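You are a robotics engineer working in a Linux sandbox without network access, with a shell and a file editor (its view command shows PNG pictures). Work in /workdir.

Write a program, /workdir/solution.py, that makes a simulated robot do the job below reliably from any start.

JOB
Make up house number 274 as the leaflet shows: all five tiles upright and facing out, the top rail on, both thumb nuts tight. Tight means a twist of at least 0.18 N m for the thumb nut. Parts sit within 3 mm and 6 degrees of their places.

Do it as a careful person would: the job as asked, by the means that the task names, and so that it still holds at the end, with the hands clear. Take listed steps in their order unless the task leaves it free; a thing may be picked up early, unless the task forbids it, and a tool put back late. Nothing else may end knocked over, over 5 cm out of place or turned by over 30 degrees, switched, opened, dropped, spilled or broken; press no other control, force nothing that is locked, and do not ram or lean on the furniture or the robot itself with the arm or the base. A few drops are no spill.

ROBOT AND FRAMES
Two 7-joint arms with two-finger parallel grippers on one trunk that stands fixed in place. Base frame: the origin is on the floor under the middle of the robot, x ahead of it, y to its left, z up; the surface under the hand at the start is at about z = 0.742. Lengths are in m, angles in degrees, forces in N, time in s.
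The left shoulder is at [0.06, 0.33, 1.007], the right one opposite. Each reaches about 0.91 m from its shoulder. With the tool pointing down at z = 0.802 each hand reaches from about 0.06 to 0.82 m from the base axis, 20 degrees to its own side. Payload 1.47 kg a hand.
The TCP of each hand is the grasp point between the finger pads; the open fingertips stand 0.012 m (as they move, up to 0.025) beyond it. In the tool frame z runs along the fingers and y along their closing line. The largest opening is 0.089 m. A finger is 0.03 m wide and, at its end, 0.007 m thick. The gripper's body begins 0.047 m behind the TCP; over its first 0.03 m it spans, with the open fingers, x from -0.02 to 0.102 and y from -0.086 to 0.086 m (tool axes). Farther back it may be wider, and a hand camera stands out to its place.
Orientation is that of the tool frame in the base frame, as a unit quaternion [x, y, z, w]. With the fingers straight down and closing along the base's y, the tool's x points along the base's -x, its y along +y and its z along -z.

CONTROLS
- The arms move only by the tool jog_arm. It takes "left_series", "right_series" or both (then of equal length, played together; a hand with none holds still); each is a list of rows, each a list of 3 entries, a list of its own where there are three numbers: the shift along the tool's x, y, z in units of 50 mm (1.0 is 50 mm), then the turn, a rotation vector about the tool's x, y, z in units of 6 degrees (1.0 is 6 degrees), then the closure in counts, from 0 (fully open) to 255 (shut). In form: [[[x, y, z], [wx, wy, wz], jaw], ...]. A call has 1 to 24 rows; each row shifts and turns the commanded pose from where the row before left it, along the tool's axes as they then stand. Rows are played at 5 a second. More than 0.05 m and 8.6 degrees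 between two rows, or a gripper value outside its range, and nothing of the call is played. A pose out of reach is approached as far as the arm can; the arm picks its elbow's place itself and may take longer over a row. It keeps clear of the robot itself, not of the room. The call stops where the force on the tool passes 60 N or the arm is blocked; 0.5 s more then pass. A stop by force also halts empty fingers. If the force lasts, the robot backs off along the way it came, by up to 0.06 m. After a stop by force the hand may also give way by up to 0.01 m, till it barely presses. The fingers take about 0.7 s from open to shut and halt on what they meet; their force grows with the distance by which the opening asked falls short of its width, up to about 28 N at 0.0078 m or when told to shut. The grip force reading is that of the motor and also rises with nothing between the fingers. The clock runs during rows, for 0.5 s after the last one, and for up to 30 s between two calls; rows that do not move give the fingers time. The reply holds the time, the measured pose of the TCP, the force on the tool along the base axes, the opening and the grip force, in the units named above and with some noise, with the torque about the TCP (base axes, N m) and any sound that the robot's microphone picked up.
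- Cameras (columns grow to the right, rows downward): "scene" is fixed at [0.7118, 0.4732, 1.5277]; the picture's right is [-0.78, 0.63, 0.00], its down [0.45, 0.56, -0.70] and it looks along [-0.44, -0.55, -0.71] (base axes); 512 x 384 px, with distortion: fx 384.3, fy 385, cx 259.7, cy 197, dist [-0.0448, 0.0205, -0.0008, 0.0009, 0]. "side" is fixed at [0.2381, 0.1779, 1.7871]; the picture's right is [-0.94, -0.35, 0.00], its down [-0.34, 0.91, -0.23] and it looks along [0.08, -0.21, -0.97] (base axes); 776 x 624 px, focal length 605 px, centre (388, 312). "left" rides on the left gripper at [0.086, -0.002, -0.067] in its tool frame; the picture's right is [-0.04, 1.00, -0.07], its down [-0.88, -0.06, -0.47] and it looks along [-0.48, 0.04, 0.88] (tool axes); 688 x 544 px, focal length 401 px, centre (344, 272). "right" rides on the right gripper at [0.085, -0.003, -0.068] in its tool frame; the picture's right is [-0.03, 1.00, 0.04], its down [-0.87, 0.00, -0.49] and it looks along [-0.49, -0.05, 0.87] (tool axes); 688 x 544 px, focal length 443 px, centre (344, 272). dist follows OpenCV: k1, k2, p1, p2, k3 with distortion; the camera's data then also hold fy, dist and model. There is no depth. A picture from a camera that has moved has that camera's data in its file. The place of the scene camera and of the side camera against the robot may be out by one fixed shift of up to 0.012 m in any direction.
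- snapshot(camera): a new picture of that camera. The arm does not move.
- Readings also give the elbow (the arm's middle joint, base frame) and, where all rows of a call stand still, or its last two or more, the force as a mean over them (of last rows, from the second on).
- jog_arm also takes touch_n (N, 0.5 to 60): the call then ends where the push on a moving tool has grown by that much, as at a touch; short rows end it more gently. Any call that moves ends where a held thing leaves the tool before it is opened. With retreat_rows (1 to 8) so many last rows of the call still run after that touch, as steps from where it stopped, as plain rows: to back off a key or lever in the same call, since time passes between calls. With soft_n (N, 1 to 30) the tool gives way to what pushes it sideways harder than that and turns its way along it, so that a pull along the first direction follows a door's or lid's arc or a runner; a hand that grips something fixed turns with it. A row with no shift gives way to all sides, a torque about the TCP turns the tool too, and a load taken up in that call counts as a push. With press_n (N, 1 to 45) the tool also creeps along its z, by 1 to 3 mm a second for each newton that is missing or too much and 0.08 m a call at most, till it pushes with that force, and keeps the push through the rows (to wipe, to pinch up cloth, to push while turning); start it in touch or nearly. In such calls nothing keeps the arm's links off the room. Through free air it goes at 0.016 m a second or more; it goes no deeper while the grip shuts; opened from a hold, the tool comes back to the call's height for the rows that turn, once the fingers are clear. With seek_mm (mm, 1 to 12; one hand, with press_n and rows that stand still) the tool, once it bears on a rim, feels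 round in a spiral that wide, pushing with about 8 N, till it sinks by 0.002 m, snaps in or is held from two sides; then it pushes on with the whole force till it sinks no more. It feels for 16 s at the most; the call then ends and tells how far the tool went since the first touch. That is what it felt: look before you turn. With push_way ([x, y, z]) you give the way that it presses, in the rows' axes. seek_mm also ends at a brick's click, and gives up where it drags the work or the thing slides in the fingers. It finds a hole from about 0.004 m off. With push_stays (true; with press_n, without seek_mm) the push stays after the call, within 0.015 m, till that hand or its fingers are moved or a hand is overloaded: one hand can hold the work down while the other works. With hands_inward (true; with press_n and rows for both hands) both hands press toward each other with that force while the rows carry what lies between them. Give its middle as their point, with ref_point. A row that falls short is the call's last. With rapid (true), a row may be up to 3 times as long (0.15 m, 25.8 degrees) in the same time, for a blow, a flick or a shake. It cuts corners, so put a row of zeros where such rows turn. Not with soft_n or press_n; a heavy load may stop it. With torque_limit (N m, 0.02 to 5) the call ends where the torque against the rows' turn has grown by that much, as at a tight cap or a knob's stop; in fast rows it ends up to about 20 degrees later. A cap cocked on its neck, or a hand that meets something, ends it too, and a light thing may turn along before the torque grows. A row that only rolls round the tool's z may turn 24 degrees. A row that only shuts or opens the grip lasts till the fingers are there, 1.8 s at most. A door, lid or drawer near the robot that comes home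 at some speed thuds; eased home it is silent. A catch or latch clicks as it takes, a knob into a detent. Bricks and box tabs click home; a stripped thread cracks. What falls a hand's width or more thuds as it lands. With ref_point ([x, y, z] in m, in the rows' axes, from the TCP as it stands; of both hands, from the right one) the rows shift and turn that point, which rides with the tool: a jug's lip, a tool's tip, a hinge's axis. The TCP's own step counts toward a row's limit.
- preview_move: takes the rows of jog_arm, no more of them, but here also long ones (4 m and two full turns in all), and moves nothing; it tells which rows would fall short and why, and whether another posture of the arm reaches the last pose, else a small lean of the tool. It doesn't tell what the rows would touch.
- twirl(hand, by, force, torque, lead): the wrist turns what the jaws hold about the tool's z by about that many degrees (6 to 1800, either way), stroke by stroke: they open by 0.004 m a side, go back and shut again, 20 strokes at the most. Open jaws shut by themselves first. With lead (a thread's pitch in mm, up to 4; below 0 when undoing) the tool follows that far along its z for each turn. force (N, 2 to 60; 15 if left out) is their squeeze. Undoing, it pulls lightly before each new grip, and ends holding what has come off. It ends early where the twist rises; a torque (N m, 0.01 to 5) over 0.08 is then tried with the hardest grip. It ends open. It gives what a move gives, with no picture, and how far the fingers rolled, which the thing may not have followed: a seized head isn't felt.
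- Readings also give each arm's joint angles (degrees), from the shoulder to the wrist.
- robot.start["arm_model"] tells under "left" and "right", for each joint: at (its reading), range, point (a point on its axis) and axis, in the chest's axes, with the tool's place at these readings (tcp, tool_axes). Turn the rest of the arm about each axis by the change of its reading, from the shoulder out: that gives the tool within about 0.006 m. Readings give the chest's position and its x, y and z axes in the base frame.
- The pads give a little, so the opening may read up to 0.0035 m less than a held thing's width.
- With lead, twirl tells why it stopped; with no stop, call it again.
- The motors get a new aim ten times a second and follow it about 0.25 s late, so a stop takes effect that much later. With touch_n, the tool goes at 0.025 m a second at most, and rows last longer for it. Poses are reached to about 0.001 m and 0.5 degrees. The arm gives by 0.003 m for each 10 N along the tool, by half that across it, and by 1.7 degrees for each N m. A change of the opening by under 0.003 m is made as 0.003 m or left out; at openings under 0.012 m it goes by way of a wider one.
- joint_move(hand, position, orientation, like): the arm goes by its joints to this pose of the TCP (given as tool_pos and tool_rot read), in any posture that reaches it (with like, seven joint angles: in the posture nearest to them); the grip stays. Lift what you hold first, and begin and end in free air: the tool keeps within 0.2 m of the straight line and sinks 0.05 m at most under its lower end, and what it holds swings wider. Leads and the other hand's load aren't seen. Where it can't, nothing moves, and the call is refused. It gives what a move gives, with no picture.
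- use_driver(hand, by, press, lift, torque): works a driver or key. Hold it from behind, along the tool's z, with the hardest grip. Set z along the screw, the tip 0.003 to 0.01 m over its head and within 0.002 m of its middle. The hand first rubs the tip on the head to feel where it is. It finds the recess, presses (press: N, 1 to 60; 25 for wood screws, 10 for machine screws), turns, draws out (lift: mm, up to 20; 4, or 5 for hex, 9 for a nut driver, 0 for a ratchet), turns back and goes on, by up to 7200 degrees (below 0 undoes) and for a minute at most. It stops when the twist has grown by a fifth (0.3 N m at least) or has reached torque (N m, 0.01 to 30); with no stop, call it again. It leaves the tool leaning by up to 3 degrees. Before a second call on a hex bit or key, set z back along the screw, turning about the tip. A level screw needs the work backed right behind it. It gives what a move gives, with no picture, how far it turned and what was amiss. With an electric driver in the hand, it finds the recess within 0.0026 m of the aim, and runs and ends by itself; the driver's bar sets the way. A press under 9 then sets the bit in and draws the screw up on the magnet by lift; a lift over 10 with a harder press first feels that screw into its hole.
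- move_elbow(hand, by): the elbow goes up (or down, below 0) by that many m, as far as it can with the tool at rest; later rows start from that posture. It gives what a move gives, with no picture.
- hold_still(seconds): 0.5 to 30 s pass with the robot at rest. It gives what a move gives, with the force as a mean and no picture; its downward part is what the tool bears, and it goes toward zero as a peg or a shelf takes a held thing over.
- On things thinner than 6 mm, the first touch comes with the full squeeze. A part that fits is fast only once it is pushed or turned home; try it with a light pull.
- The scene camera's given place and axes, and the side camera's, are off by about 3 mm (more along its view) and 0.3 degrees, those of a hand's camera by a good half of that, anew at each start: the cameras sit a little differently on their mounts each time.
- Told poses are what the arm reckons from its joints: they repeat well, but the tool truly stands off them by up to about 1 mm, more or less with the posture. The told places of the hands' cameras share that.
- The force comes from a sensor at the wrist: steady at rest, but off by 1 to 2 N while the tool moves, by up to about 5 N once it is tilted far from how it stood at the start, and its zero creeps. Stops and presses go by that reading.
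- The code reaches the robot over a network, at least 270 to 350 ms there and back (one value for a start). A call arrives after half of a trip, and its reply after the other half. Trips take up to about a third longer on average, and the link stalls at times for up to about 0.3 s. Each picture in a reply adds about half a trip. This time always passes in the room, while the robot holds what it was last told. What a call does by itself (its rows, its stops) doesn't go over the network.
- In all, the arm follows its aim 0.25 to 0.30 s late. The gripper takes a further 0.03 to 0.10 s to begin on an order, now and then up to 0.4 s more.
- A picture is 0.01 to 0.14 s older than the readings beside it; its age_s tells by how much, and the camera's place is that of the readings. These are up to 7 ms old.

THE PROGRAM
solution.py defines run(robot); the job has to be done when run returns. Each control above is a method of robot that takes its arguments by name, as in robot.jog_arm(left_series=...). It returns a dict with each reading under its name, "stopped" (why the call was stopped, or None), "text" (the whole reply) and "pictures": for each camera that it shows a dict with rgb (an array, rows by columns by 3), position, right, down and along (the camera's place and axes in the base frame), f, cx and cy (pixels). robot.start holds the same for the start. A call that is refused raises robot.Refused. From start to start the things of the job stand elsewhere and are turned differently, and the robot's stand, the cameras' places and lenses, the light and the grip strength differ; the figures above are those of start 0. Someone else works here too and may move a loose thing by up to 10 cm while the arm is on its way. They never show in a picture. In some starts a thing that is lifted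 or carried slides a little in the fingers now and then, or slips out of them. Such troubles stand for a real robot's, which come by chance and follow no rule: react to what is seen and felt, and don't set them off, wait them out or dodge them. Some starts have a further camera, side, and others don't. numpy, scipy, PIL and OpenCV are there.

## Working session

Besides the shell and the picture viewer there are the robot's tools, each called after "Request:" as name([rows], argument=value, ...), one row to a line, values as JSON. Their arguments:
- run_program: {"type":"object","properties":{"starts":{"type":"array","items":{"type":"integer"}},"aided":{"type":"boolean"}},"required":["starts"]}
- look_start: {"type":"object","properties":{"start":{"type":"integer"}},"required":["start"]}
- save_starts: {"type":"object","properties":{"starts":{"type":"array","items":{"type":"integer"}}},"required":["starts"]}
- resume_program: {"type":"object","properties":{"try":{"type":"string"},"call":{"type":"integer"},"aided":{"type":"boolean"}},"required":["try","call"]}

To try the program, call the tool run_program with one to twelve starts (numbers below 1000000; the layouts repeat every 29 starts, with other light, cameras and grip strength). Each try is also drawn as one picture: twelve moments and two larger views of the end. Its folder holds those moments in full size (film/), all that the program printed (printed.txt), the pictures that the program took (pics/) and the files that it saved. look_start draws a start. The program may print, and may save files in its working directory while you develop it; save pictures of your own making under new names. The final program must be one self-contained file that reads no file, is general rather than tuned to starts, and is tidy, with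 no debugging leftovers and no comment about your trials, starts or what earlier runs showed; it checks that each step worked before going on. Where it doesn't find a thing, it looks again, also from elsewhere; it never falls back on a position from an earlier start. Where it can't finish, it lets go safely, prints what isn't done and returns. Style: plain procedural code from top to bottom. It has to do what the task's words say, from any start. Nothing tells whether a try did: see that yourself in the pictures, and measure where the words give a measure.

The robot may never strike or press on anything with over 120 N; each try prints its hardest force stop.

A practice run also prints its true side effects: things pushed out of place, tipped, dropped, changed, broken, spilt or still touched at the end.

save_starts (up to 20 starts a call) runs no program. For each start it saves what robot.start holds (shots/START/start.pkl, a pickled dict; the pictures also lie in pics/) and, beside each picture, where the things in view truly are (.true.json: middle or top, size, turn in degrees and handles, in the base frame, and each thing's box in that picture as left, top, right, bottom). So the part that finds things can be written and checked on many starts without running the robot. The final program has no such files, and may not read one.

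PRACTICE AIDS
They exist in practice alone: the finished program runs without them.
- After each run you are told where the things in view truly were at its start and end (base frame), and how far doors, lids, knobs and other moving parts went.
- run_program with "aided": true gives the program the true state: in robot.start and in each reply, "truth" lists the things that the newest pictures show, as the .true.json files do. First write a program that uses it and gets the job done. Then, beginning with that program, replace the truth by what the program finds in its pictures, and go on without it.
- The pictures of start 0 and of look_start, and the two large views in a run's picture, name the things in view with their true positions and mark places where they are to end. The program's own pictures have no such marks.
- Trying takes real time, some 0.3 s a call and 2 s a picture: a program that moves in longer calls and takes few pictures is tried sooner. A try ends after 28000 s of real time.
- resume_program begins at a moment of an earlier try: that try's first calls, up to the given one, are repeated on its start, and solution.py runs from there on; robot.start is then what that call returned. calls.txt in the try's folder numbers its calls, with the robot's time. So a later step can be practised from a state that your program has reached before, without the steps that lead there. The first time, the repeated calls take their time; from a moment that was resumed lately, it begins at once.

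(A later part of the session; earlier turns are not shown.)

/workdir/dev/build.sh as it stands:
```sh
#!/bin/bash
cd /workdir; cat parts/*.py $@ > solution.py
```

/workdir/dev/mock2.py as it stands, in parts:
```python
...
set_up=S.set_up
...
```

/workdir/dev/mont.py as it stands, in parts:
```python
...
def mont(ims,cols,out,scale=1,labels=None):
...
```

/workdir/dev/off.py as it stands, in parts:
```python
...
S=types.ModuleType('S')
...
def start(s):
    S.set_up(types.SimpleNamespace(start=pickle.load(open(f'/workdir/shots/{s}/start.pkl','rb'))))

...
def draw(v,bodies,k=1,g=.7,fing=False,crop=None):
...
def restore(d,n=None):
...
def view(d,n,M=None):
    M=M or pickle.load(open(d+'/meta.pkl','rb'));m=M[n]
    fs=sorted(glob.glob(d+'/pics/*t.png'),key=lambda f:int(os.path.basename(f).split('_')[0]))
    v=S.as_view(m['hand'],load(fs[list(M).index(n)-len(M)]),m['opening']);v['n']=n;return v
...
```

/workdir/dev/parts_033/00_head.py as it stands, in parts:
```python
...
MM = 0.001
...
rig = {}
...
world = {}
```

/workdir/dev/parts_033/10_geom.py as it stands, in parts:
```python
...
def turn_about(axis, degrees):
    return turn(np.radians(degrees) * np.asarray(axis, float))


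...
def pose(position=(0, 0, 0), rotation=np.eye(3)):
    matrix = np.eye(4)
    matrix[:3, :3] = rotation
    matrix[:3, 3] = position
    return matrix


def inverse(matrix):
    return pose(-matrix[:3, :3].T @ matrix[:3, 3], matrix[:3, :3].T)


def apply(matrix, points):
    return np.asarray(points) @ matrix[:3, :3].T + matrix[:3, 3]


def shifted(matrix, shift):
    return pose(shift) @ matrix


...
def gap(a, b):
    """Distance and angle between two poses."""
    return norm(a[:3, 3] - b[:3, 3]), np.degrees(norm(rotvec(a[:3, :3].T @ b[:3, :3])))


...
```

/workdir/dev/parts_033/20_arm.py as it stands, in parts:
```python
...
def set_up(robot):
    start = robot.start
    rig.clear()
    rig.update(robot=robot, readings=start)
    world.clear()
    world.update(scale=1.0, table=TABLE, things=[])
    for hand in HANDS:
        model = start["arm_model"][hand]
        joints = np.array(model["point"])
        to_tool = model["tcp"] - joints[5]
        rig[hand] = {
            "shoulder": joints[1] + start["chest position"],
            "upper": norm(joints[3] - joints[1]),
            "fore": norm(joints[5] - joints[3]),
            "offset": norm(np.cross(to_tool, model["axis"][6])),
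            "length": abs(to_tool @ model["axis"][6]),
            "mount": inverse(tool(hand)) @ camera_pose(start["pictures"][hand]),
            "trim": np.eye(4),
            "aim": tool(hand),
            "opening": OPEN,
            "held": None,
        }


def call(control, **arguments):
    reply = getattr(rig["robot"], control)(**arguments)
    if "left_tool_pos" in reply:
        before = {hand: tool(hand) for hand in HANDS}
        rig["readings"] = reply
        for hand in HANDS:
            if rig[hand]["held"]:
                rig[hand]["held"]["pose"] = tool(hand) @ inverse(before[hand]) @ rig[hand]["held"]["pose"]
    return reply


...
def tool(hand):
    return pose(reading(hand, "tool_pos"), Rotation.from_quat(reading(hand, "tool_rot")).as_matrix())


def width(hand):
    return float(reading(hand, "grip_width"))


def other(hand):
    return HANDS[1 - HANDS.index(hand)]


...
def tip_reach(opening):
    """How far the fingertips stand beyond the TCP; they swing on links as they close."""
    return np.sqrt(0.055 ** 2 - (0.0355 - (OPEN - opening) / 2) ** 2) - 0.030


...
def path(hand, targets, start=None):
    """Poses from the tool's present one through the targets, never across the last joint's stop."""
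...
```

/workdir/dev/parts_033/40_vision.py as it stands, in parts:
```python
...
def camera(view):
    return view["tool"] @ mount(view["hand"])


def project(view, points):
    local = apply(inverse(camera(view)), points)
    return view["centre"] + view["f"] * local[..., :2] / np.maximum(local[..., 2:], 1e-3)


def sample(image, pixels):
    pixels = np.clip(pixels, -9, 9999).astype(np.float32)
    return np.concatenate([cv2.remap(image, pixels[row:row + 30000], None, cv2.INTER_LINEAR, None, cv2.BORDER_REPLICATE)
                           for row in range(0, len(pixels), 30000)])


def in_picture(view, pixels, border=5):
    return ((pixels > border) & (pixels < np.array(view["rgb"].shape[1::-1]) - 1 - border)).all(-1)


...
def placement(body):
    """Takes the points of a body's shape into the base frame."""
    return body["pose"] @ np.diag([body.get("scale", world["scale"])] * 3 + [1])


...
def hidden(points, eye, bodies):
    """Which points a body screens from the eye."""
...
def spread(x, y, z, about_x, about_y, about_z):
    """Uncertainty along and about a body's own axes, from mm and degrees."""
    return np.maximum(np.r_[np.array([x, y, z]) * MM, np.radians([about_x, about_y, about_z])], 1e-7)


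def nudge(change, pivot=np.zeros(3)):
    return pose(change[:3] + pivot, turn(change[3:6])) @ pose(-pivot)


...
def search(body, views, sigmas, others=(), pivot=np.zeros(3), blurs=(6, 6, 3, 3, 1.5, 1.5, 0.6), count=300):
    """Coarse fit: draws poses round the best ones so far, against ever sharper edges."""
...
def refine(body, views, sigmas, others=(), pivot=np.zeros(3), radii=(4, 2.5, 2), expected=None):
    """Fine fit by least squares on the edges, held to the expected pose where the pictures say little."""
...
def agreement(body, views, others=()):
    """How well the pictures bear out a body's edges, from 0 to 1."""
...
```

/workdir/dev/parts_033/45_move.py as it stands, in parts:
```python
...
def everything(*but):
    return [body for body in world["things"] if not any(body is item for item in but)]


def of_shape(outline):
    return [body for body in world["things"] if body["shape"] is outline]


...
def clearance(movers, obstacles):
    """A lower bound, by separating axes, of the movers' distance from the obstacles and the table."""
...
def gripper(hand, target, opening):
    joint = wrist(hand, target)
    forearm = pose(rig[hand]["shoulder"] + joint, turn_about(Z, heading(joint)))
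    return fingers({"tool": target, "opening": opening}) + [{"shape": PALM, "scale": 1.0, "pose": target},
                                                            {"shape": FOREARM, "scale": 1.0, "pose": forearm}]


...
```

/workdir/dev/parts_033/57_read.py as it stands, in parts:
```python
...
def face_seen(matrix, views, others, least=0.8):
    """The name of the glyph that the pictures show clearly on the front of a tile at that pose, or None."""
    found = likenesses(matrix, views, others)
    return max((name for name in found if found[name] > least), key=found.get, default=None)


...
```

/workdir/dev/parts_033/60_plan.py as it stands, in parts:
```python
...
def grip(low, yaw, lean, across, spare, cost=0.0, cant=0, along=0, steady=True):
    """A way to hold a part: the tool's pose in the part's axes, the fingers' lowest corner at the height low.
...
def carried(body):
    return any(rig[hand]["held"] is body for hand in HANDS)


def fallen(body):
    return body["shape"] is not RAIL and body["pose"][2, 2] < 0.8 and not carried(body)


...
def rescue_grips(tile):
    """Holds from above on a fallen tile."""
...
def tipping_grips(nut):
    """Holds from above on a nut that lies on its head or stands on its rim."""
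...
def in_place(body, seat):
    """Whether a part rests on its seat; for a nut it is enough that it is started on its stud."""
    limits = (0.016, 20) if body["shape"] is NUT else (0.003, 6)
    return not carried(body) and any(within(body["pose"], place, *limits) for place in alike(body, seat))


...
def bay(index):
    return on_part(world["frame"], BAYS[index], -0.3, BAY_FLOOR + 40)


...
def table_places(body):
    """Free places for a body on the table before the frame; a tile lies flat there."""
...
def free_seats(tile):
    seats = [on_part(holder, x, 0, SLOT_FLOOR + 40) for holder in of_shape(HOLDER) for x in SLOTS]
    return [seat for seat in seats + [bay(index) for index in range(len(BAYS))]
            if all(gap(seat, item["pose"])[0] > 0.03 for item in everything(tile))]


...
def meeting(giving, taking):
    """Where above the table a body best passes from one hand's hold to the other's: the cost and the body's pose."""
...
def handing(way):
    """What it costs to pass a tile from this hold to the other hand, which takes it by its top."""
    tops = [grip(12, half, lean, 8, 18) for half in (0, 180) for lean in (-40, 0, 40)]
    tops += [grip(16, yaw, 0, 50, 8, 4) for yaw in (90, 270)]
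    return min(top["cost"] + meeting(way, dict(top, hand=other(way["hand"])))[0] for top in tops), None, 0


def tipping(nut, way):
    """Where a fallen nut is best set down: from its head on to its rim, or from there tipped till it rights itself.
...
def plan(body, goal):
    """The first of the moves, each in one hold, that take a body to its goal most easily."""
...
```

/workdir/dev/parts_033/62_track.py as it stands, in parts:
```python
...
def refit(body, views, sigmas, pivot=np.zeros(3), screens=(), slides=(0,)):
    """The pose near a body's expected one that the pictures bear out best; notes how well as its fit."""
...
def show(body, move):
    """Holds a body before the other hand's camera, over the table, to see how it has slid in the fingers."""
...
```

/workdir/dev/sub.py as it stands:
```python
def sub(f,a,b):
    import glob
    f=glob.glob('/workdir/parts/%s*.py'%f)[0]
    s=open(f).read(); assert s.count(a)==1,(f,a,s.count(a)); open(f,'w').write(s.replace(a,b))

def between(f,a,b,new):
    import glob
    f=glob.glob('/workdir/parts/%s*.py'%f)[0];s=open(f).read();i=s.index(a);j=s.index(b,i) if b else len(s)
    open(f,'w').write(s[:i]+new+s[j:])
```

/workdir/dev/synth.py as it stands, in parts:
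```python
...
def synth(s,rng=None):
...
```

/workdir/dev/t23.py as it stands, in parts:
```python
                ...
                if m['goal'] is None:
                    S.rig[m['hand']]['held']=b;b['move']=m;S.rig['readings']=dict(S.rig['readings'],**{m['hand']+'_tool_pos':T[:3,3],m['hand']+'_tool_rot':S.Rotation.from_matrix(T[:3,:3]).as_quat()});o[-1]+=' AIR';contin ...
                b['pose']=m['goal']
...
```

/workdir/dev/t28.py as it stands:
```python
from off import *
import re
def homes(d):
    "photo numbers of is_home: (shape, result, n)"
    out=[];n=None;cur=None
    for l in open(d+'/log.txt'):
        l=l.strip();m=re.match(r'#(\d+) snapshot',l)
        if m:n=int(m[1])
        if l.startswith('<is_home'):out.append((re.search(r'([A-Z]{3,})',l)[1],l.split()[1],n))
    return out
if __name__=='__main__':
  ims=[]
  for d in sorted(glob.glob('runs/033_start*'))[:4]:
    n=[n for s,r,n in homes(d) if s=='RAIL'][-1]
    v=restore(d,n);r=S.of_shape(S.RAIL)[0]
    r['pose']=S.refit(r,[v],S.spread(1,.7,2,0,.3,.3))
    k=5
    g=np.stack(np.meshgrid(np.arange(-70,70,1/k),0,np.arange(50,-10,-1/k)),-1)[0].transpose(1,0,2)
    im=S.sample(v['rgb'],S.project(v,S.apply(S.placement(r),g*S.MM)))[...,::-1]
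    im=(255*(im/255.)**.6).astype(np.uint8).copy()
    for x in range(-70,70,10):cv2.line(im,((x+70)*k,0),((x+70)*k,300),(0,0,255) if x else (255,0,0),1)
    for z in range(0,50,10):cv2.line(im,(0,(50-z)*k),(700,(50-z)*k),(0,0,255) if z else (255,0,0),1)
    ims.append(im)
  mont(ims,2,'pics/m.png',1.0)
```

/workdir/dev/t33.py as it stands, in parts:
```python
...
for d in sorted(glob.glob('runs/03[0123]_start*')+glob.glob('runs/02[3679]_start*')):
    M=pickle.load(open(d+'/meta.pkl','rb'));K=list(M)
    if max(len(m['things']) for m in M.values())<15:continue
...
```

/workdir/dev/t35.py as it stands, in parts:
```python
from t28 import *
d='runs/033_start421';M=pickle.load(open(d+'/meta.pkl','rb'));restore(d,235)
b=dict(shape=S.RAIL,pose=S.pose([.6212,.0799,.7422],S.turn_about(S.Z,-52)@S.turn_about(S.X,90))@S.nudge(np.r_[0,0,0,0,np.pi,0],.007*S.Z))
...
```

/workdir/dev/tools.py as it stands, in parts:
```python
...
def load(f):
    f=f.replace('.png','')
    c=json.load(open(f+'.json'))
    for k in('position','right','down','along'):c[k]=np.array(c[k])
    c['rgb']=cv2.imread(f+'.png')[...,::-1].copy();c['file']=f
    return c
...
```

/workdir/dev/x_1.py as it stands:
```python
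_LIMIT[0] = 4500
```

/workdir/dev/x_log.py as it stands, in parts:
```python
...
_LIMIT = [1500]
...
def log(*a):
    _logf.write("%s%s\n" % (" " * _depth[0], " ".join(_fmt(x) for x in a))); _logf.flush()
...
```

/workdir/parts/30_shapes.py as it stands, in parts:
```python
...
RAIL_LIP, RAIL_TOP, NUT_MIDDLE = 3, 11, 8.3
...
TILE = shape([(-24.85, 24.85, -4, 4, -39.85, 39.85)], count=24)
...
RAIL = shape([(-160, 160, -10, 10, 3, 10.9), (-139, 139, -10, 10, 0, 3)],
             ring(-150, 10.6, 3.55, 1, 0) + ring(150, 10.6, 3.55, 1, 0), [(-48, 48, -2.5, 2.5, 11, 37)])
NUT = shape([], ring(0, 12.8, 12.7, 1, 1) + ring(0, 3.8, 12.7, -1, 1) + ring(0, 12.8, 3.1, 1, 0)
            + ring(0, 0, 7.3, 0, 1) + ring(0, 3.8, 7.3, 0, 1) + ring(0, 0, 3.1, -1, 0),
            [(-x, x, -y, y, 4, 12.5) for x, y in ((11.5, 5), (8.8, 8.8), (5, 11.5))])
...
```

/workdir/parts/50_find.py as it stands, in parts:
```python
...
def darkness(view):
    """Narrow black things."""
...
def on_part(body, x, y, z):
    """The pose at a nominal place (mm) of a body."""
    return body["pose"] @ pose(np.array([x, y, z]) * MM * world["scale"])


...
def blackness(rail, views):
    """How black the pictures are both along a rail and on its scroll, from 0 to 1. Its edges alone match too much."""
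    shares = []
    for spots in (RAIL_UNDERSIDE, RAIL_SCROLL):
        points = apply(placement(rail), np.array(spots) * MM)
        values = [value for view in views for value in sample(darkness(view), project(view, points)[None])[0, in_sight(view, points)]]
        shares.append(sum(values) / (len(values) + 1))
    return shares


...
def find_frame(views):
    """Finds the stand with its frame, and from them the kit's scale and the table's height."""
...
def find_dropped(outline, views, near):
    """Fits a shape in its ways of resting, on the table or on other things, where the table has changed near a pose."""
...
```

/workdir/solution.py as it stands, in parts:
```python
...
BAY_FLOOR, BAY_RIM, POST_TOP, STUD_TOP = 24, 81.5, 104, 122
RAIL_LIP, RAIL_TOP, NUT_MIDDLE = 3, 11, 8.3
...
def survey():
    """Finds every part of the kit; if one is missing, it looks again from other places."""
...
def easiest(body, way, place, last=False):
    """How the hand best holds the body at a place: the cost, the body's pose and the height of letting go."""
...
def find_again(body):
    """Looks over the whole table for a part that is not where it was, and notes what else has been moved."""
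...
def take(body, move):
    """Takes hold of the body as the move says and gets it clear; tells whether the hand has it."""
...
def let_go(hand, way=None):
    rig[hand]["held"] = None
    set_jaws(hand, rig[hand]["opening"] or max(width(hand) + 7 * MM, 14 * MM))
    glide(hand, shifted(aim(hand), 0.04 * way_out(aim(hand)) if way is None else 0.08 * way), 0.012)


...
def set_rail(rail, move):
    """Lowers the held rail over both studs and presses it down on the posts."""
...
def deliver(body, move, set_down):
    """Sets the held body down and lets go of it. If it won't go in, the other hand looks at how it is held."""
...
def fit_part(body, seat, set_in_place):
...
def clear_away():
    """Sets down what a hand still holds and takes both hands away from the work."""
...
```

```bash
cd /workdir; sed -i 's/    return shares$/    return min(shares)/' parts/50_find.py; python3 - <<'P'
import sys;sys.path.insert(0,'dev')
from sub import sub,between
between('50','def fitted(outline','def find_frame(','''def plausible(body, views):
    """A tile can't lie inside other things, and a rail looks black, though less so against the frame than on the table."""
    place = body["pose"][:3, 3]
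    if body["shape"] is RAIL:
        return blackness(body, views) > (0.5 if place[2] < world["table"] + 0.08 else 0.15)
    return body["shape"] is not TILE or not all(hidden(place[None], camera(view)[:3, 3], everything())[0] for view in views)


def fitted(outline, start, views, sigmas, **traits):
    body = {"shape": outline, "pose": start, **traits}
    views = [view for view in views if in_picture(view, project(view, start[:3, 3]), -40)]
    search(body, views, sigmas, everything())
    refine(body, views, sigmas, everything())
    body["fit"] = agreement(body, views, everything()) if plausible(body, views) else 0.0
    return body


''')
between('62','    found = ([item for item in found if','    world["things"] = known','''    sure, likely = (0.72, 0.67) if outline is TILE else (0.68, 0.6) if outline is RAIL else (0.55, 0.67)
    found = ([item for item in found if item["fit"] > sure]
             or [item for item in find_dropped(outline, views, body["pose"]) if item["fit"] > likely])
''')
sub('62','''        if body["shape"] is TILE:
            if face_seen(seat, [view], [], 0.7) == body["face"]:
                return True
        elif gap(refit(body, [view], spread(1, 0.7, 2, 0, 0.3, 0.3)), seat)[0] < 0.005 and body["fit"] > 0.33:
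            return True
''','''        if body["shape"] is TILE:
            seen = face_seen(seat, [view], [], 0.7) == body["face"]
        else:
            seen = gap(refit(body, [view], spread(1, 0.7, 2, 0, 0.3, 0.3)), seat)[0] < 0.005 and body["fit"] > 0.33
        if seen and (body["shape"] is not RAIL or blackness(body, [view]) > 0.5):
            return True
''')
between('62','def see_in_hand(','def show(','''def slid_along(rail, views, others):
    """The pose along a rail's own line that suits its ends best; its long edges fit anywhere on that line."""
    places = [rail["pose"] @ pose(along * MM * X) for along in range(-110, 111)]
    return max(places, key=lambda place: agreement(dict(rail, pose=place), views, others))


def see_in_hand(body, move, view):
    """Refits a held body; between the pads it can only slide and pivot."""
    hand, closing = move["hand"], np.round(np.abs(move["hold"][:3, 1]))
    sigmas = spread(*(2.5 - 2.2 * closing), *(0.3 + 2.2 * closing))
    screens = [] if view["hand"] == hand else gripper(hand, tool(hand), width(hand))
    if body["shape"] is RAIL:
        sigmas[[0, 3]] = 4 * MM if screens else 1e-7, 0.005 + np.abs(move["hold"][1:3, 1]).min()
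    slides = np.arange(0, 0.025, 0.006) if screens and body["shape"] is TILE else (0,)
    pads = apply(inverse(body["pose"]) @ tool(hand), (tip_reach(move["width"]) - 8 * MM) * Z)
    matrix = refit(body, [view], sigmas, pads, screens, slides)
    if body["fit"] > 0.35 and screens and body["shape"] is RAIL:
        body["pose"] = slid_along(dict(body, pose=matrix), [view], screens)
        matrix = refit(body, [view], sigmas, screens=screens)
    if body["fit"] > 0.4:
        body["pose"] = matrix


''')
sub('62','''    sigmas, trials = spread(*[2] * 3, *[0.5 if body["shape"] is RAIL else 3] * 3), []''','''    sigmas, trials = spread(2, 2, 2, 3, *[0.5 if body["shape"] is RAIL else 3] * 2), []''')
sub('62','''    axis = 2 if body["shape"] is NUT else 1
''','''    axis = 2 if body["shape"] is NUT or body["shape"] is RAIL and fallen(body) else 1
''')
sub('70','''        if body["shape"] is RAIL and in_place(body, seat):
            return
''','')
sub('60','''    return body["shape"] is not RAIL and body["pose"][2, 2] < 0.8 and not carried(body)
''','''    return body["pose"][2, 2] < 0.8 and not carried(body)


def squared(way):
    """A hold as it is once the pads have turned a part that they met askew flat against them."""
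    line, tips = way["hold"][:3, 1], apply(way["hold"], tip_reach(way["width"]) * Z)
    return dict(way, hold=nudge(np.r_[0, 0, 0, np.cross(line, np.round(line))], tips) @ way["hold"])
''')
sub('60','''def grips(body):
    if fallen(body):
        return rescue_grips(body) if body["shape"] is TILE else tipping_grips(body)
''','''def side_grips():
    """Holds from above on a rail that lies on its side: deep ones beside the scroll, or shallow ones."""
    ways = [grip(low, 0, lean, RAIL_TOP, 9, cost + abs(cant) / 4, cant, along, False)
            for lean in (-15, 15, 45) for cant in range(-24, 25, 12)
            for low, cost, spots in ((-7, 0, (-105, -72, 72, 105)), (3, 12, (-72, -25, 25, 72))) for along in spots]
    return [dict(way, hold=pose(RAIL_TOP / 2 * MM * world["scale"] * Z, turn_about(X, side)) @ way["hold"])
            for way in ways for side in (90, -90)]


def grips(body):
    if fallen(body):
        return side_grips() if body["shape"] is RAIL else (rescue_grips if body["shape"] is TILE else tipping_grips)(body)
''')
sub('60','cost + abs(cant) / 4, cant','cost, cant')
sub('60','''        return [grip(2, 0, lean, 20, 9, 0, cant, along)''','''        return [grip(2, 0, lean, 20, 24 if carried(body) else 9, 0, cant, along)''')
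between('60','def table_places(','def free_seats(','''def table_places(body):
    """Free places for a body on the table before the frame; a tile lies flat there, and a rail may stay on its side."""
    lyings = [pose()]
    if body["shape"] is TILE:
        flat = turn_about(X, np.copysign(90, body["pose"][2, 1]))
        lyings = [pose(0.004 * Z, turn_about(Z, yaw) @ flat) for yaw in range(0, 360, 90)]
    if body["shape"] is RAIL and body["pose"][2, 2] < 0.8:
        lyings += [pose(0.01 * Z, turn_about(X, side)) for side in (90, -90)]
    places = [on_part(world["frame"], x, y, 0) @ lying
              for x in (-40, 40, -120, 120, -200, 200) for y in (-90, -115) for lying in lyings]
    return [place for place in places if clearance([dict(body, pose=shifted(place, 0.009 * Z))], everything(body)) > 0.008]


''')
between('60','def handing(','def tipping(nut','''def handing(body, way):
    """What it costs to pass a tile or the rail from this hold to the other hand, which takes it by its top."""
    if body["shape"] is RAIL:
        tops = [grip(2, 0, 15, 20, 24, along=along) for along in (-25, 25)]
    else:
        tops = [grip(12, half, lean, 8, 18) for half in (0, 180) for lean in (-40, 0, 40)]
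        tops += [grip(16, yaw, 0, 50, 8, 4) for yaw in (90, 270)]
    return min(top["cost"] + meeting(squared(way), dict(top, hand=other(way["hand"])))[0] for top in tops), None, 0


''')
sub('60','''    """How a hold ends at best. A fallen tile passes to the other hand, so that leg has no goal; a fallen nut is tipped."""''','''    """How a hold ends at best. A fallen nut is tipped; other fallen parts go to the other hand, so that leg has no goal."""''')
sub('60','''    return handing(way) if body["shape"] is TILE else tipping(body, way)''','''    return tipping(body, way) if body["shape"] is NUT else handing(body, way)''')
sub('65','''    body.update(pose=shifted(body["pose"], -off_centre * tool(hand)[:3, 1]), holder=None, move=move)
''','''    body.update(holder=None, move=squared(move) if move["goal"] is None else move)
    body["pose"] = shifted(body["pose"], -off_centre * tool(hand)[:3, 1]) @ move["hold"] @ inverse(body["move"]["hold"])
''')
P
cat > dev/t38.py <<'P'
"planner on a rail lying on its side"
from synth import *
cv2.setNumThreads(1)
def desc(m):
    if m['cost']==np.inf:return 'NONE'
    T=m['start']@m['hold']
    return '%s c%.0f x%.0f w%.0f lean%d cant%d %s'%(m['hand'][0],m['cost'],S.apply(m['hold'],.024*S.Z)[0]*1000,m['width']*1000,np.degrees(np.arcsin(m['hold'][0,2])),np.degrees(np.arcsin(np.abs(m['hold'][1:3,1]).min())),'pass' if m['goal'] is None else 'last' if m['last'] else 'via')
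def put(h,T):
    S.rig['readings']=dict(S.rig['readings'],**{h+'_tool_pos':T[:3,3],h+'_tool_rot':S.Rotation.from_matrix(T[:3,:3]).as_quat()})
for a in sys.argv[1:]:
    s=int(a);synth(s%29);rng=np.random.default_rng(s);r0=S.of_shape(S.RAIL)[0]['pose']
    for i,t in enumerate(S.of_shape(S.TILE)[::2]+S.of_shape(S.TILE)[1:2]):t['pose']=S.bay(i)
    for side in (90,-90) if s<29 else (0,):
        b=S.of_shape(S.RAIL)[0];o=[]
        for _ in range(50):
            b['pose']=r0@S.pose([rng.normal(0,.01),rng.normal(0,.02),.01*S.world['scale']],S.turn_about(S.Z,rng.normal(0,3))@S.turn_about(S.X,side))
            if S.clearance([dict(b,pose=S.shifted(b['pose'],.005*S.Z))],S.everything(b))>.001:break
        if s==421:
            restore('runs/033_start421',235);b=S.of_shape(S.RAIL)[0];b.pop('failed');b['pose']=S.pose([.6117,.0725,.7409],S.turn_about(S.Z,128)@S.turn_about(S.X,81))
        g=S.on_part(S.world['frame'],0,0,101);o.append('y%.0f'%((S.inverse(g)@b['pose'])[1,3]*1000))
        for h in S.HANDS:S.rig[h]['held']=None
        for _ in range(5):
            t=time.time();m=S.plan(b,g);o.append(desc(m)+' %ds'%(time.time()-t))
            if m['cost']==np.inf or m['last']:break
            for h in S.HANDS:S.rig[h]['held']=None
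            if m['goal'] is None:
                b['move']=S.squared(m);b['pose']=S.shifted(m['start'],.035*S.Z);put(m['hand'],b['pose']@b['move']['hold']);S.rig[m['hand']]['held']=b
            else:b['pose']=m['goal']
        print(s,' | '.join(o),flush=True)
P
nproc; for g in "421 0" "2 5" "21 28" "11 19"; do (OMP_NUM_THREADS=1 timeout 560 python3 dev/t38.py $g > /tmp/t38_${g// /_}.txt 2>&1 &); done; sleep 300; cat /tmp/t38_*
```

```text
2
11 y-100 | r c24 x67 w11 lean-14 cant0 pass 22s | l c14 x0 w19 lean0 cant0 last 15s
11 y-132 | l c24 x67 w11 lean-14 cant0 pass 22s | r c14 x0 w19 lean0 cant0 last 13s
19 y-98 | r c24 x-67 w11 lean14 cant0 pass 17s | l c40 x0 w19 lean0 cant0 via 37s | r c26 x-40 w19 lean45 cant3 last 1s
19 y-104 | r c26 x67 w11 lean-14 cant0 pass 7s | l c42 x-5 w19 lean-14 cant0 via 28s | r c26 x-40 w19 lean45 cant3 last 1s
21 y-74 | l c24 x-67 w11 lean14 cant0 pass 21s | r c28 x0 w21 lean0 cant0 via 86s | l c14 x5 w21 lean14 cant0 last 3s
21 y-102 | r c24 x-67 w11 lean14 cant0 pass 9s | l c16 x5 w21 lean14 cant0 last 5s
28 y-90 | r c24 x-67 w11 lean14 cant0 pass 6s | l c52 x16 w20 lean-29 cant0 via 10s | r c35 x-15 w20 lean45 cant9 last 6s
28 y-88 | r c26 x67 w11 lean-14 cant0 pass 6s | l c54 x-16 w20 lean29 cant0 via 9s | r c35 x-15 w20 lean45 cant9 last 6s
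2 y-66 | r c24 x67 w10 lean-14 cant0 pass 17s | l c17 x-16 w19 lean29 cant0 last 9s
2 y-71 | r c24 x-67 w10 lean14 cant0 pass 17s | l c18 x9 w19 lean29 cant0 last 10s
5 y-109 | r c28 x67 w11 lean-14 cant0 pass 17s | l c25 x-15 w21 lean45 cant0 last 10s
5 y-103 | r c28 x67 w11 lean-14 cant0 pass 16s | l c25 x-15 w21 lean45 cant0 last 7s
421 y-64 | r c29 x30 w11 lean14 cant0 pass 22s | l c16 x-20 w19 lean14 cant0 last 8s
0 y-117 | r c24 x67 w12 lean-14 cant0 pass 19s | l c14 x0 w21 lean0 cant0 last 13s
0 y-124 | r c24 x77 w12 lean14 cant0 pass 19s | l c14 x0 w21 lean0 cant0 last 16s
```

```bash
cd /workdir
cat > dev/x_rail.py <<'P'
_LIMIT[0] = 3000
def run(robot):
    set_up(robot)
    survey()
    rail = of_shape(RAIL)[0]
    seat = on_part(world["frame"], 0, 0, POST_TOP - RAIL_LIP)
    k = int(abs(robot.start["left_tool_pos"][0]) * 1e4)
    try:
        for _ in range(3):
            m = plan(rail, seat)
            if take(rail, m):
                break
            let_go(m["hand"]); find_again(rail)
        opts = []
        for way in side_grips():
            way = dict(way, hand=other(m["hand"]))
            if way["cost"] < 12:
                c, start, _ = meeting(m, way)
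                for y in (-90, -75, -105) if c < np.inf else ():
                    e, goal, _ = easiest(rail, way, on_part(world["frame"], 0, y, 10) @ pose(rotation=turn_about(X, 90 if k % 2 else -90)))
                    opts.append((c + e, dict(way, start=start, goal=goal, drop=0, last=False)))
                    e, goal, _ = easiest(rail, way, on_part(world["frame"], 0, y, 10) @ pose(rotation=turn_about(X, -90 if k % 2 else 90)))
                    opts.append((c + e + 5, dict(way, start=start, goal=goal, drop=0, last=False)))
        c, m2 = min(opts, key=lambda o: o[0])
        log("DEV side", c, m2)
        print("laid", c < np.inf and take(rail, m2) and deliver(rail, m2, set_on_table))
        if not carried(rail):
            rail["pose"] = on_part(world["frame"], 20, -80, 100)
            rail["seat"] = seat
            find_again(rail)
        def first(body, move):
            if "err" not in body:
                body["err"] = 1
                body["pose"] = body["pose"] @ pose((0.03 if k % 4 < 2 else -0.014) * X)
            return set_rail(body, move)
        fit_part(rail, seat, first)
        print("rail ok")
    except RuntimeError as e:
        print("FAILED", e); log("FAILED", str(e))
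    clear_away()
P
bash dev/build.sh dev/x_log.py dev/x_1.py; grep -c while solution.py; (timeout 280 python3 dev/mock2.py 1 2>&1 | tail -3 &  timeout 280 python3 dev/mock2.py 4 2>&1 | tail -3; wait); bash dev/build.sh dev/x_log.py dev/x_rail.py; python3 -m pyflakes solution.py 2>&1 | head; python3 -c "import ast;ast.parse(open('solution.py').read())"
```

```text
0
Not done: the top rail, the left thumb nut, the right thumb nut. Stopped at the first of these: it is not seen to sit in its place.
{'set_tile': 5, 'is_home': 9, 'set_rail': 1, 'find_again': 4, 'clear_away': 1}
Not done: the top rail, the left thumb nut, the right thumb nut. Stopped at the first of these: it is not to be seen anywhere.
{'set_tile': 6, 'is_home': 6, 'show': 1, 'set_rail': 1, 'find_again': 1, 'clear_away': 1}
python3.13: No module named pyflakes
```

```bash
cd /workdir; grep -n "agreement\|face_seen\|refit" dev/mock2.py | cut -c1-200; head -5 dev/mock2.py | cut -c1-200
```

```text
24:    S.agreement=lambda *a:.8 if rng.random()<.9 else .1
"logic smoke test: stubbed vision, random stops and failures"
from synth import *
from mock import Mock
import collections
cv2.setNumThreads(1)
```

Request:
run_program(starts=[0,11,21,28], aided=true)

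```text
start 0: the program ran to its end; ended at 981 s after 345 calls; force stops 0; side effects: none; picture: runs/034_start0/film.png
truly, at the start (base frame, m): sprig tile middle [0.323, -0.02, 0.792], turned -84.0 degrees; number two tile middle [0.306, 0.133, 0.792], turned -84.0 degrees; number seven tile middle [0.299, -0.246, 0.792], turned 81.0 degrees; number four tile middle [0.287, -0.322, 0.792], turned -100.0 degrees; sprig tile middle [0.298, 0.21, 0.792], turned -83.0 degrees; top rail middle [0.384, -0.19, 0.762], turned -103.0 degrees; thumb nut middle [0.374, 0.215, 0.749], turned -17.0 degrees; thumb nut middle [0.494, -0.412, 0.749], turned 149.0 degrees; sign frame middle [0.501, -0.138, 0.814], turned -93.0 degrees; number one tile middle [0.312, -0.17, 0.792], turned -99.0 degrees; number nine tile middle [0.314, 0.056, 0.792], turned -84.0 degrees; leaflet middle [0.745, -0.172, 0.879], turned -98.0 degrees; slotted holder middle [0.293, -0.284, 0.753], turned -99.0 degrees; slotted holder middle [0.31, 0.095, 0.753], turned -84.0 degrees; number five tile middle [0.274, -0.398, 0.792], turned -99.0 degrees
truly, at the end (base frame, m): sprig tile middle [0.323, -0.02, 0.792], turned -84.0 degrees; number two tile middle [0.306, 0.133, 0.792], turned -84.0 degrees; number seven tile middle [0.299, -0.246, 0.792], turned 81.0 degrees; number four tile middle [0.287, -0.322, 0.792], turned -100.0 degrees; sprig tile middle [0.298, 0.21, 0.792], turned -83.0 degrees; top rail middle [0.502, -0.139, 0.87], turned -93.0 degrees; thumb nut middle [0.374, 0.215, 0.749], turned -17.0 degrees; thumb nut middle [0.494, -0.412, 0.749], turned 149.0 degrees; number five tile middle [0.274, -0.398, 0.792], turned -99.0 degrees; slotted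 holder middle [0.293, -0.284, 0.753], turned -99.0 degrees; star piece middle [0.343, -0.694, 0.748], turned -77.0 degrees; corner piece middle [0.216, -0.704, 0.748], turned -74.0 degrees; number one tile middle [0.312, -0.17, 0.792], turned -99.0 degrees
laid True
FAILED it is not seen to sit in its place

start 11: the program ran to its end; ended at 456 s after 159 calls; force stops 0; side effects: none; picture: runs/034_start11/film.png
truly, at the start (base frame, m): sprig tile middle [0.323, 0.02, 0.787], turned 91.0 degrees; number two tile middle [0.32, 0.23, 0.787], turned 91.0 degrees; number seven tile middle [0.278, -0.244, 0.787], turned 90.0 degrees; number four tile middle [0.279, -0.174, 0.787], turned 89.0 degrees; sprig tile middle [0.321, 0.16, 0.787], turned 91.0 degrees; top rail middle [0.383, -0.121, 0.76], turned 81.0 degrees; thumb nut middle [0.445, 0.225, 0.748], turned -28.0 degrees; thumb nut middle [0.423, -0.191, 0.748], turned 173.0 degrees; sign frame middle [0.513, -0.069, 0.807], turned -94.0 degrees; number nine tile middle [0.322, 0.09, 0.787], turned -89.0 degrees; number one tile middle [0.279, -0.103, 0.787], turned -90.0 degrees; slotted holder middle [0.322, 0.125, 0.752], turned -89.0 degrees; slotted holder middle [0.278, -0.209, 0.752], turned -90.0 degrees; number five tile middle [0.278, -0.314, 0.787], turned -90.0 degrees; leaflet middle [0.753, -0.157, 0.871], turned -93.0 degrees
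truly, at the end (base frame, m): sprig tile middle [0.323, 0.02, 0.787], turned 91.0 degrees; number two tile middle [0.32, 0.23, 0.787], turned 91.0 degrees; number seven tile middle [0.278, -0.244, 0.787], turned 90.0 degrees; number four tile middle [0.279, -0.174, 0.787], turned 89.0 degrees; sprig tile middle [0.321, 0.16, 0.787], turned 91.0 degrees; top rail middle [0.513, -0.069, 0.858], turned 86.0 degrees; thumb nut middle [0.445, 0.225, 0.748], turned -28.0 degrees; thumb nut middle [0.436, -0.199, 0.748], turned 171.0 degrees; number five tile middle [0.278, -0.314, 0.787], turned -90.0 degrees; corner piece middle [0.232, -0.639, 0.747], turned -168.0 degrees; star piece middle [0.44, -0.587, 0.748], turned -73.0 degrees; edge piece middle [0.338, -0.681, 0.748], turned -66.0 degrees
laid True
rail ok

start 21: the program ran to its end; ended at 365 s after 125 calls; force stops 0; side effects: none; picture: runs/034_start21/film.png
truly, at the start (base frame, m): sprig tile middle [0.428, 0.072, 0.787], turned 144.0 degrees; number two tile middle [0.728, -0.225, 0.787], turned -39.0 degrees; number seven tile middle [0.368, 0.116, 0.787], turned 145.0 degrees; number four tile middle [0.671, -0.178, 0.787], turned 140.0 degrees; sprig tile middle [0.547, -0.016, 0.787], turned 145.0 degrees; top rail middle [0.58, 0.09, 0.758], turned -36.0 degrees; thumb nut middle [0.567, 0.398, 0.746], turned 50.0 degrees; thumb nut middle [0.751, -0.056, 0.746], turned -120.0 degrees; number nine tile middle [0.487, 0.028, 0.787], turned -36.0 degrees; slotted holder middle [0.458, 0.05, 0.75], turned -36.0 degrees; number one tile middle [0.613, -0.132, 0.787], turned -39.0 degrees
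truly, at the end (base frame, m): sprig tile middle [0.428, 0.072, 0.787], turned 144.0 degrees; number two tile middle [0.728, -0.225, 0.787], turned -39.0 degrees; number seven tile middle [0.368, 0.116, 0.787], turned 145.0 degrees; number four tile middle [0.671, -0.178, 0.787], turned 140.0 degrees; sprig tile middle [0.547, -0.016, 0.787], turned 145.0 degrees; top rail middle [0.721, 0.096, 0.861], turned -46.0 degrees; thumb nut middle [0.567, 0.398, 0.746], turned 50.0 degrees; thumb nut middle [0.751, -0.056, 0.746], turned -120.0 degrees
laid True
rail ok

start 28: the program ran to its end; ended at 427 s after 165 calls; force stops 0; side effects: none; picture: runs/034_start28/film.png
truly, at the start (base frame, m): sprig tile middle [0.672, 0.222, 0.783], turned 84.0 degrees; number two tile middle [0.564, -0.27, 0.783], turned -94.0 degrees; number seven tile middle [0.65, 0.005, 0.783], turned 85.0 degrees; number four tile middle [0.665, 0.149, 0.783], turned 84.0 degrees; sprig tile middle [0.567, -0.197, 0.783], turned -92.0 degrees; top rail middle [0.713, -0.048, 0.754], turned -99.0 degrees; thumb nut middle [0.534, 0.193, 0.742], turned -124.0 degrees; thumb nut middle [0.699, -0.295, 0.742], turned -156.0 degrees; number one tile middle [0.57, -0.125, 0.783], turned -92.0 degrees; number five tile middle [0.562, -0.343, 0.783], turned -92.0 degrees; slotted holder middle [0.566, -0.234, 0.746], turned -92.0 degrees; number nine tile middle [0.658, 0.077, 0.783], turned -96.0 degrees; slotted holder middle [0.661, 0.113, 0.746], turned -96.0 degrees
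truly, at the end (base frame, m): sprig tile middle [0.672, 0.222, 0.783], turned 84.0 degrees; number two tile middle [0.564, -0.27, 0.783], turned -94.0 degrees; number seven tile middle [0.65, 0.005, 0.783], turned 85.0 degrees; number four tile middle [0.665, 0.149, 0.783], turned 84.0 degrees; sprig tile middle [0.567, -0.197, 0.783], turned -92.0 degrees; top rail middle [0.807, -0.041, 0.856], turned -94.0 degrees; thumb nut middle [0.534, 0.193, 0.742], turned -124.0 degrees; thumb nut middle [0.699, -0.295, 0.742], turned -156.0 degrees
laid False
rail ok
```

```bash
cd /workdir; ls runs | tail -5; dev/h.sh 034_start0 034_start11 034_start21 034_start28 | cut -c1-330
cat > dev/t39.py <<'P'
from t28 import *
d='runs/034_start0';H=homes(d);print(H)
M=pickle.load(open(d+'/meta.pkl','rb'));K=list(M);i=K.index(H[0][2]);ims=[]
for n in K[i-2:i+1]:
    v=restore(d,n);r=S.of_shape(S.RAIL)[0]
    print(n,[np.round(S.sample(S.darkness(v),S.project(v,S.apply(S.placement(r),np.array(p)*S.MM))[None])[0].mean(),2) for p in(S.RAIL_UNDERSIDE,S.RAIL_SCROLL)])
    ims.append(draw(v,[r]))
mont(ims,3,'pics/m.png',.7)
P
python3 dev/t39.py
```

```text
033_start434
034_start0
034_start11
034_start21
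034_start28
== 034_start0
#25 RAIL r y0 l0 w21
#36 RAIL l y-15 l90- w12 via s3 FIND#76(.77)
#76 RAIL r y15 l90- w12 via
#87 RAIL l y0 l0 w21 [#88 ng left the tool; the commanded pose is now the measured one] takeF#88(.73) FIND#120(.76)
#120 RAIL r y15 l90- w12 via takeF#128(.41) FIND#156(.80)
#156 RAIL l y-15 l90- w12 via
#168 RAIL r y0 l0 w21 s20 s16 s20 s19 s19 SHOW#215(.88) s7 homeF(.71) FIND#253(.71) homeF(.72) FIND#283(.72) homeF(.72) FIND#314(.72) homeF(.71) FIND#344(.71)
== 034_start11
#24 RAIL r y0 l0 w19
#35 RAIL l y-15 l90- w11 via s9 SHOW#53(.78) s11 SHOW#64(.79) s13 SHOW#74(.79) s8 FIND#109(.82)
#109 RAIL r y15 l90- w11 via
#123 RAIL l y0 l0 w19 s14 SHOW#146(.86) s6 homeT(.80)
== 034_start21
#25 RAIL l y0 l15 w20
#34 RAIL r y-15 l90- w11 via s7 FIND#71(.79)
#71 RAIL r y-15 l90- w11 via
#84 RAIL l y0 l15 w20 s10 SHOW#107(.87) s6 homeT(.79)
== 034_start28
#24 RAIL r y8 l45 w20
#35 RAIL l y15 l90- w11 via [#36 ng left the tool; the commanded pose is now the measured one] takeF#36(.80)
#36 RAIL l y6 l28- w20 via takeF#40(.80) FIND#64(.80)
#64 RAIL r y8 l45 w20 s6 SHOW#91(.71) s7 SHOW#107(.81) SHOW#114(.82) deliverF#116(.82) s1
#124 RAIL r y8 l45 w20 s7 SHOW#149(.70) s7 homeT(.84)
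[('RAIL', 'False', 233), ('RAIL', 'False', 264), ('RAIL', 'False', 294), ('RAIL', 'False', 325)]
226 [np.float32(0.29), np.float32(0.87)]
230 [np.float32(0.44), np.float32(0.77)]
233 [np.float32(0.19), np.float32(0.88)]
```

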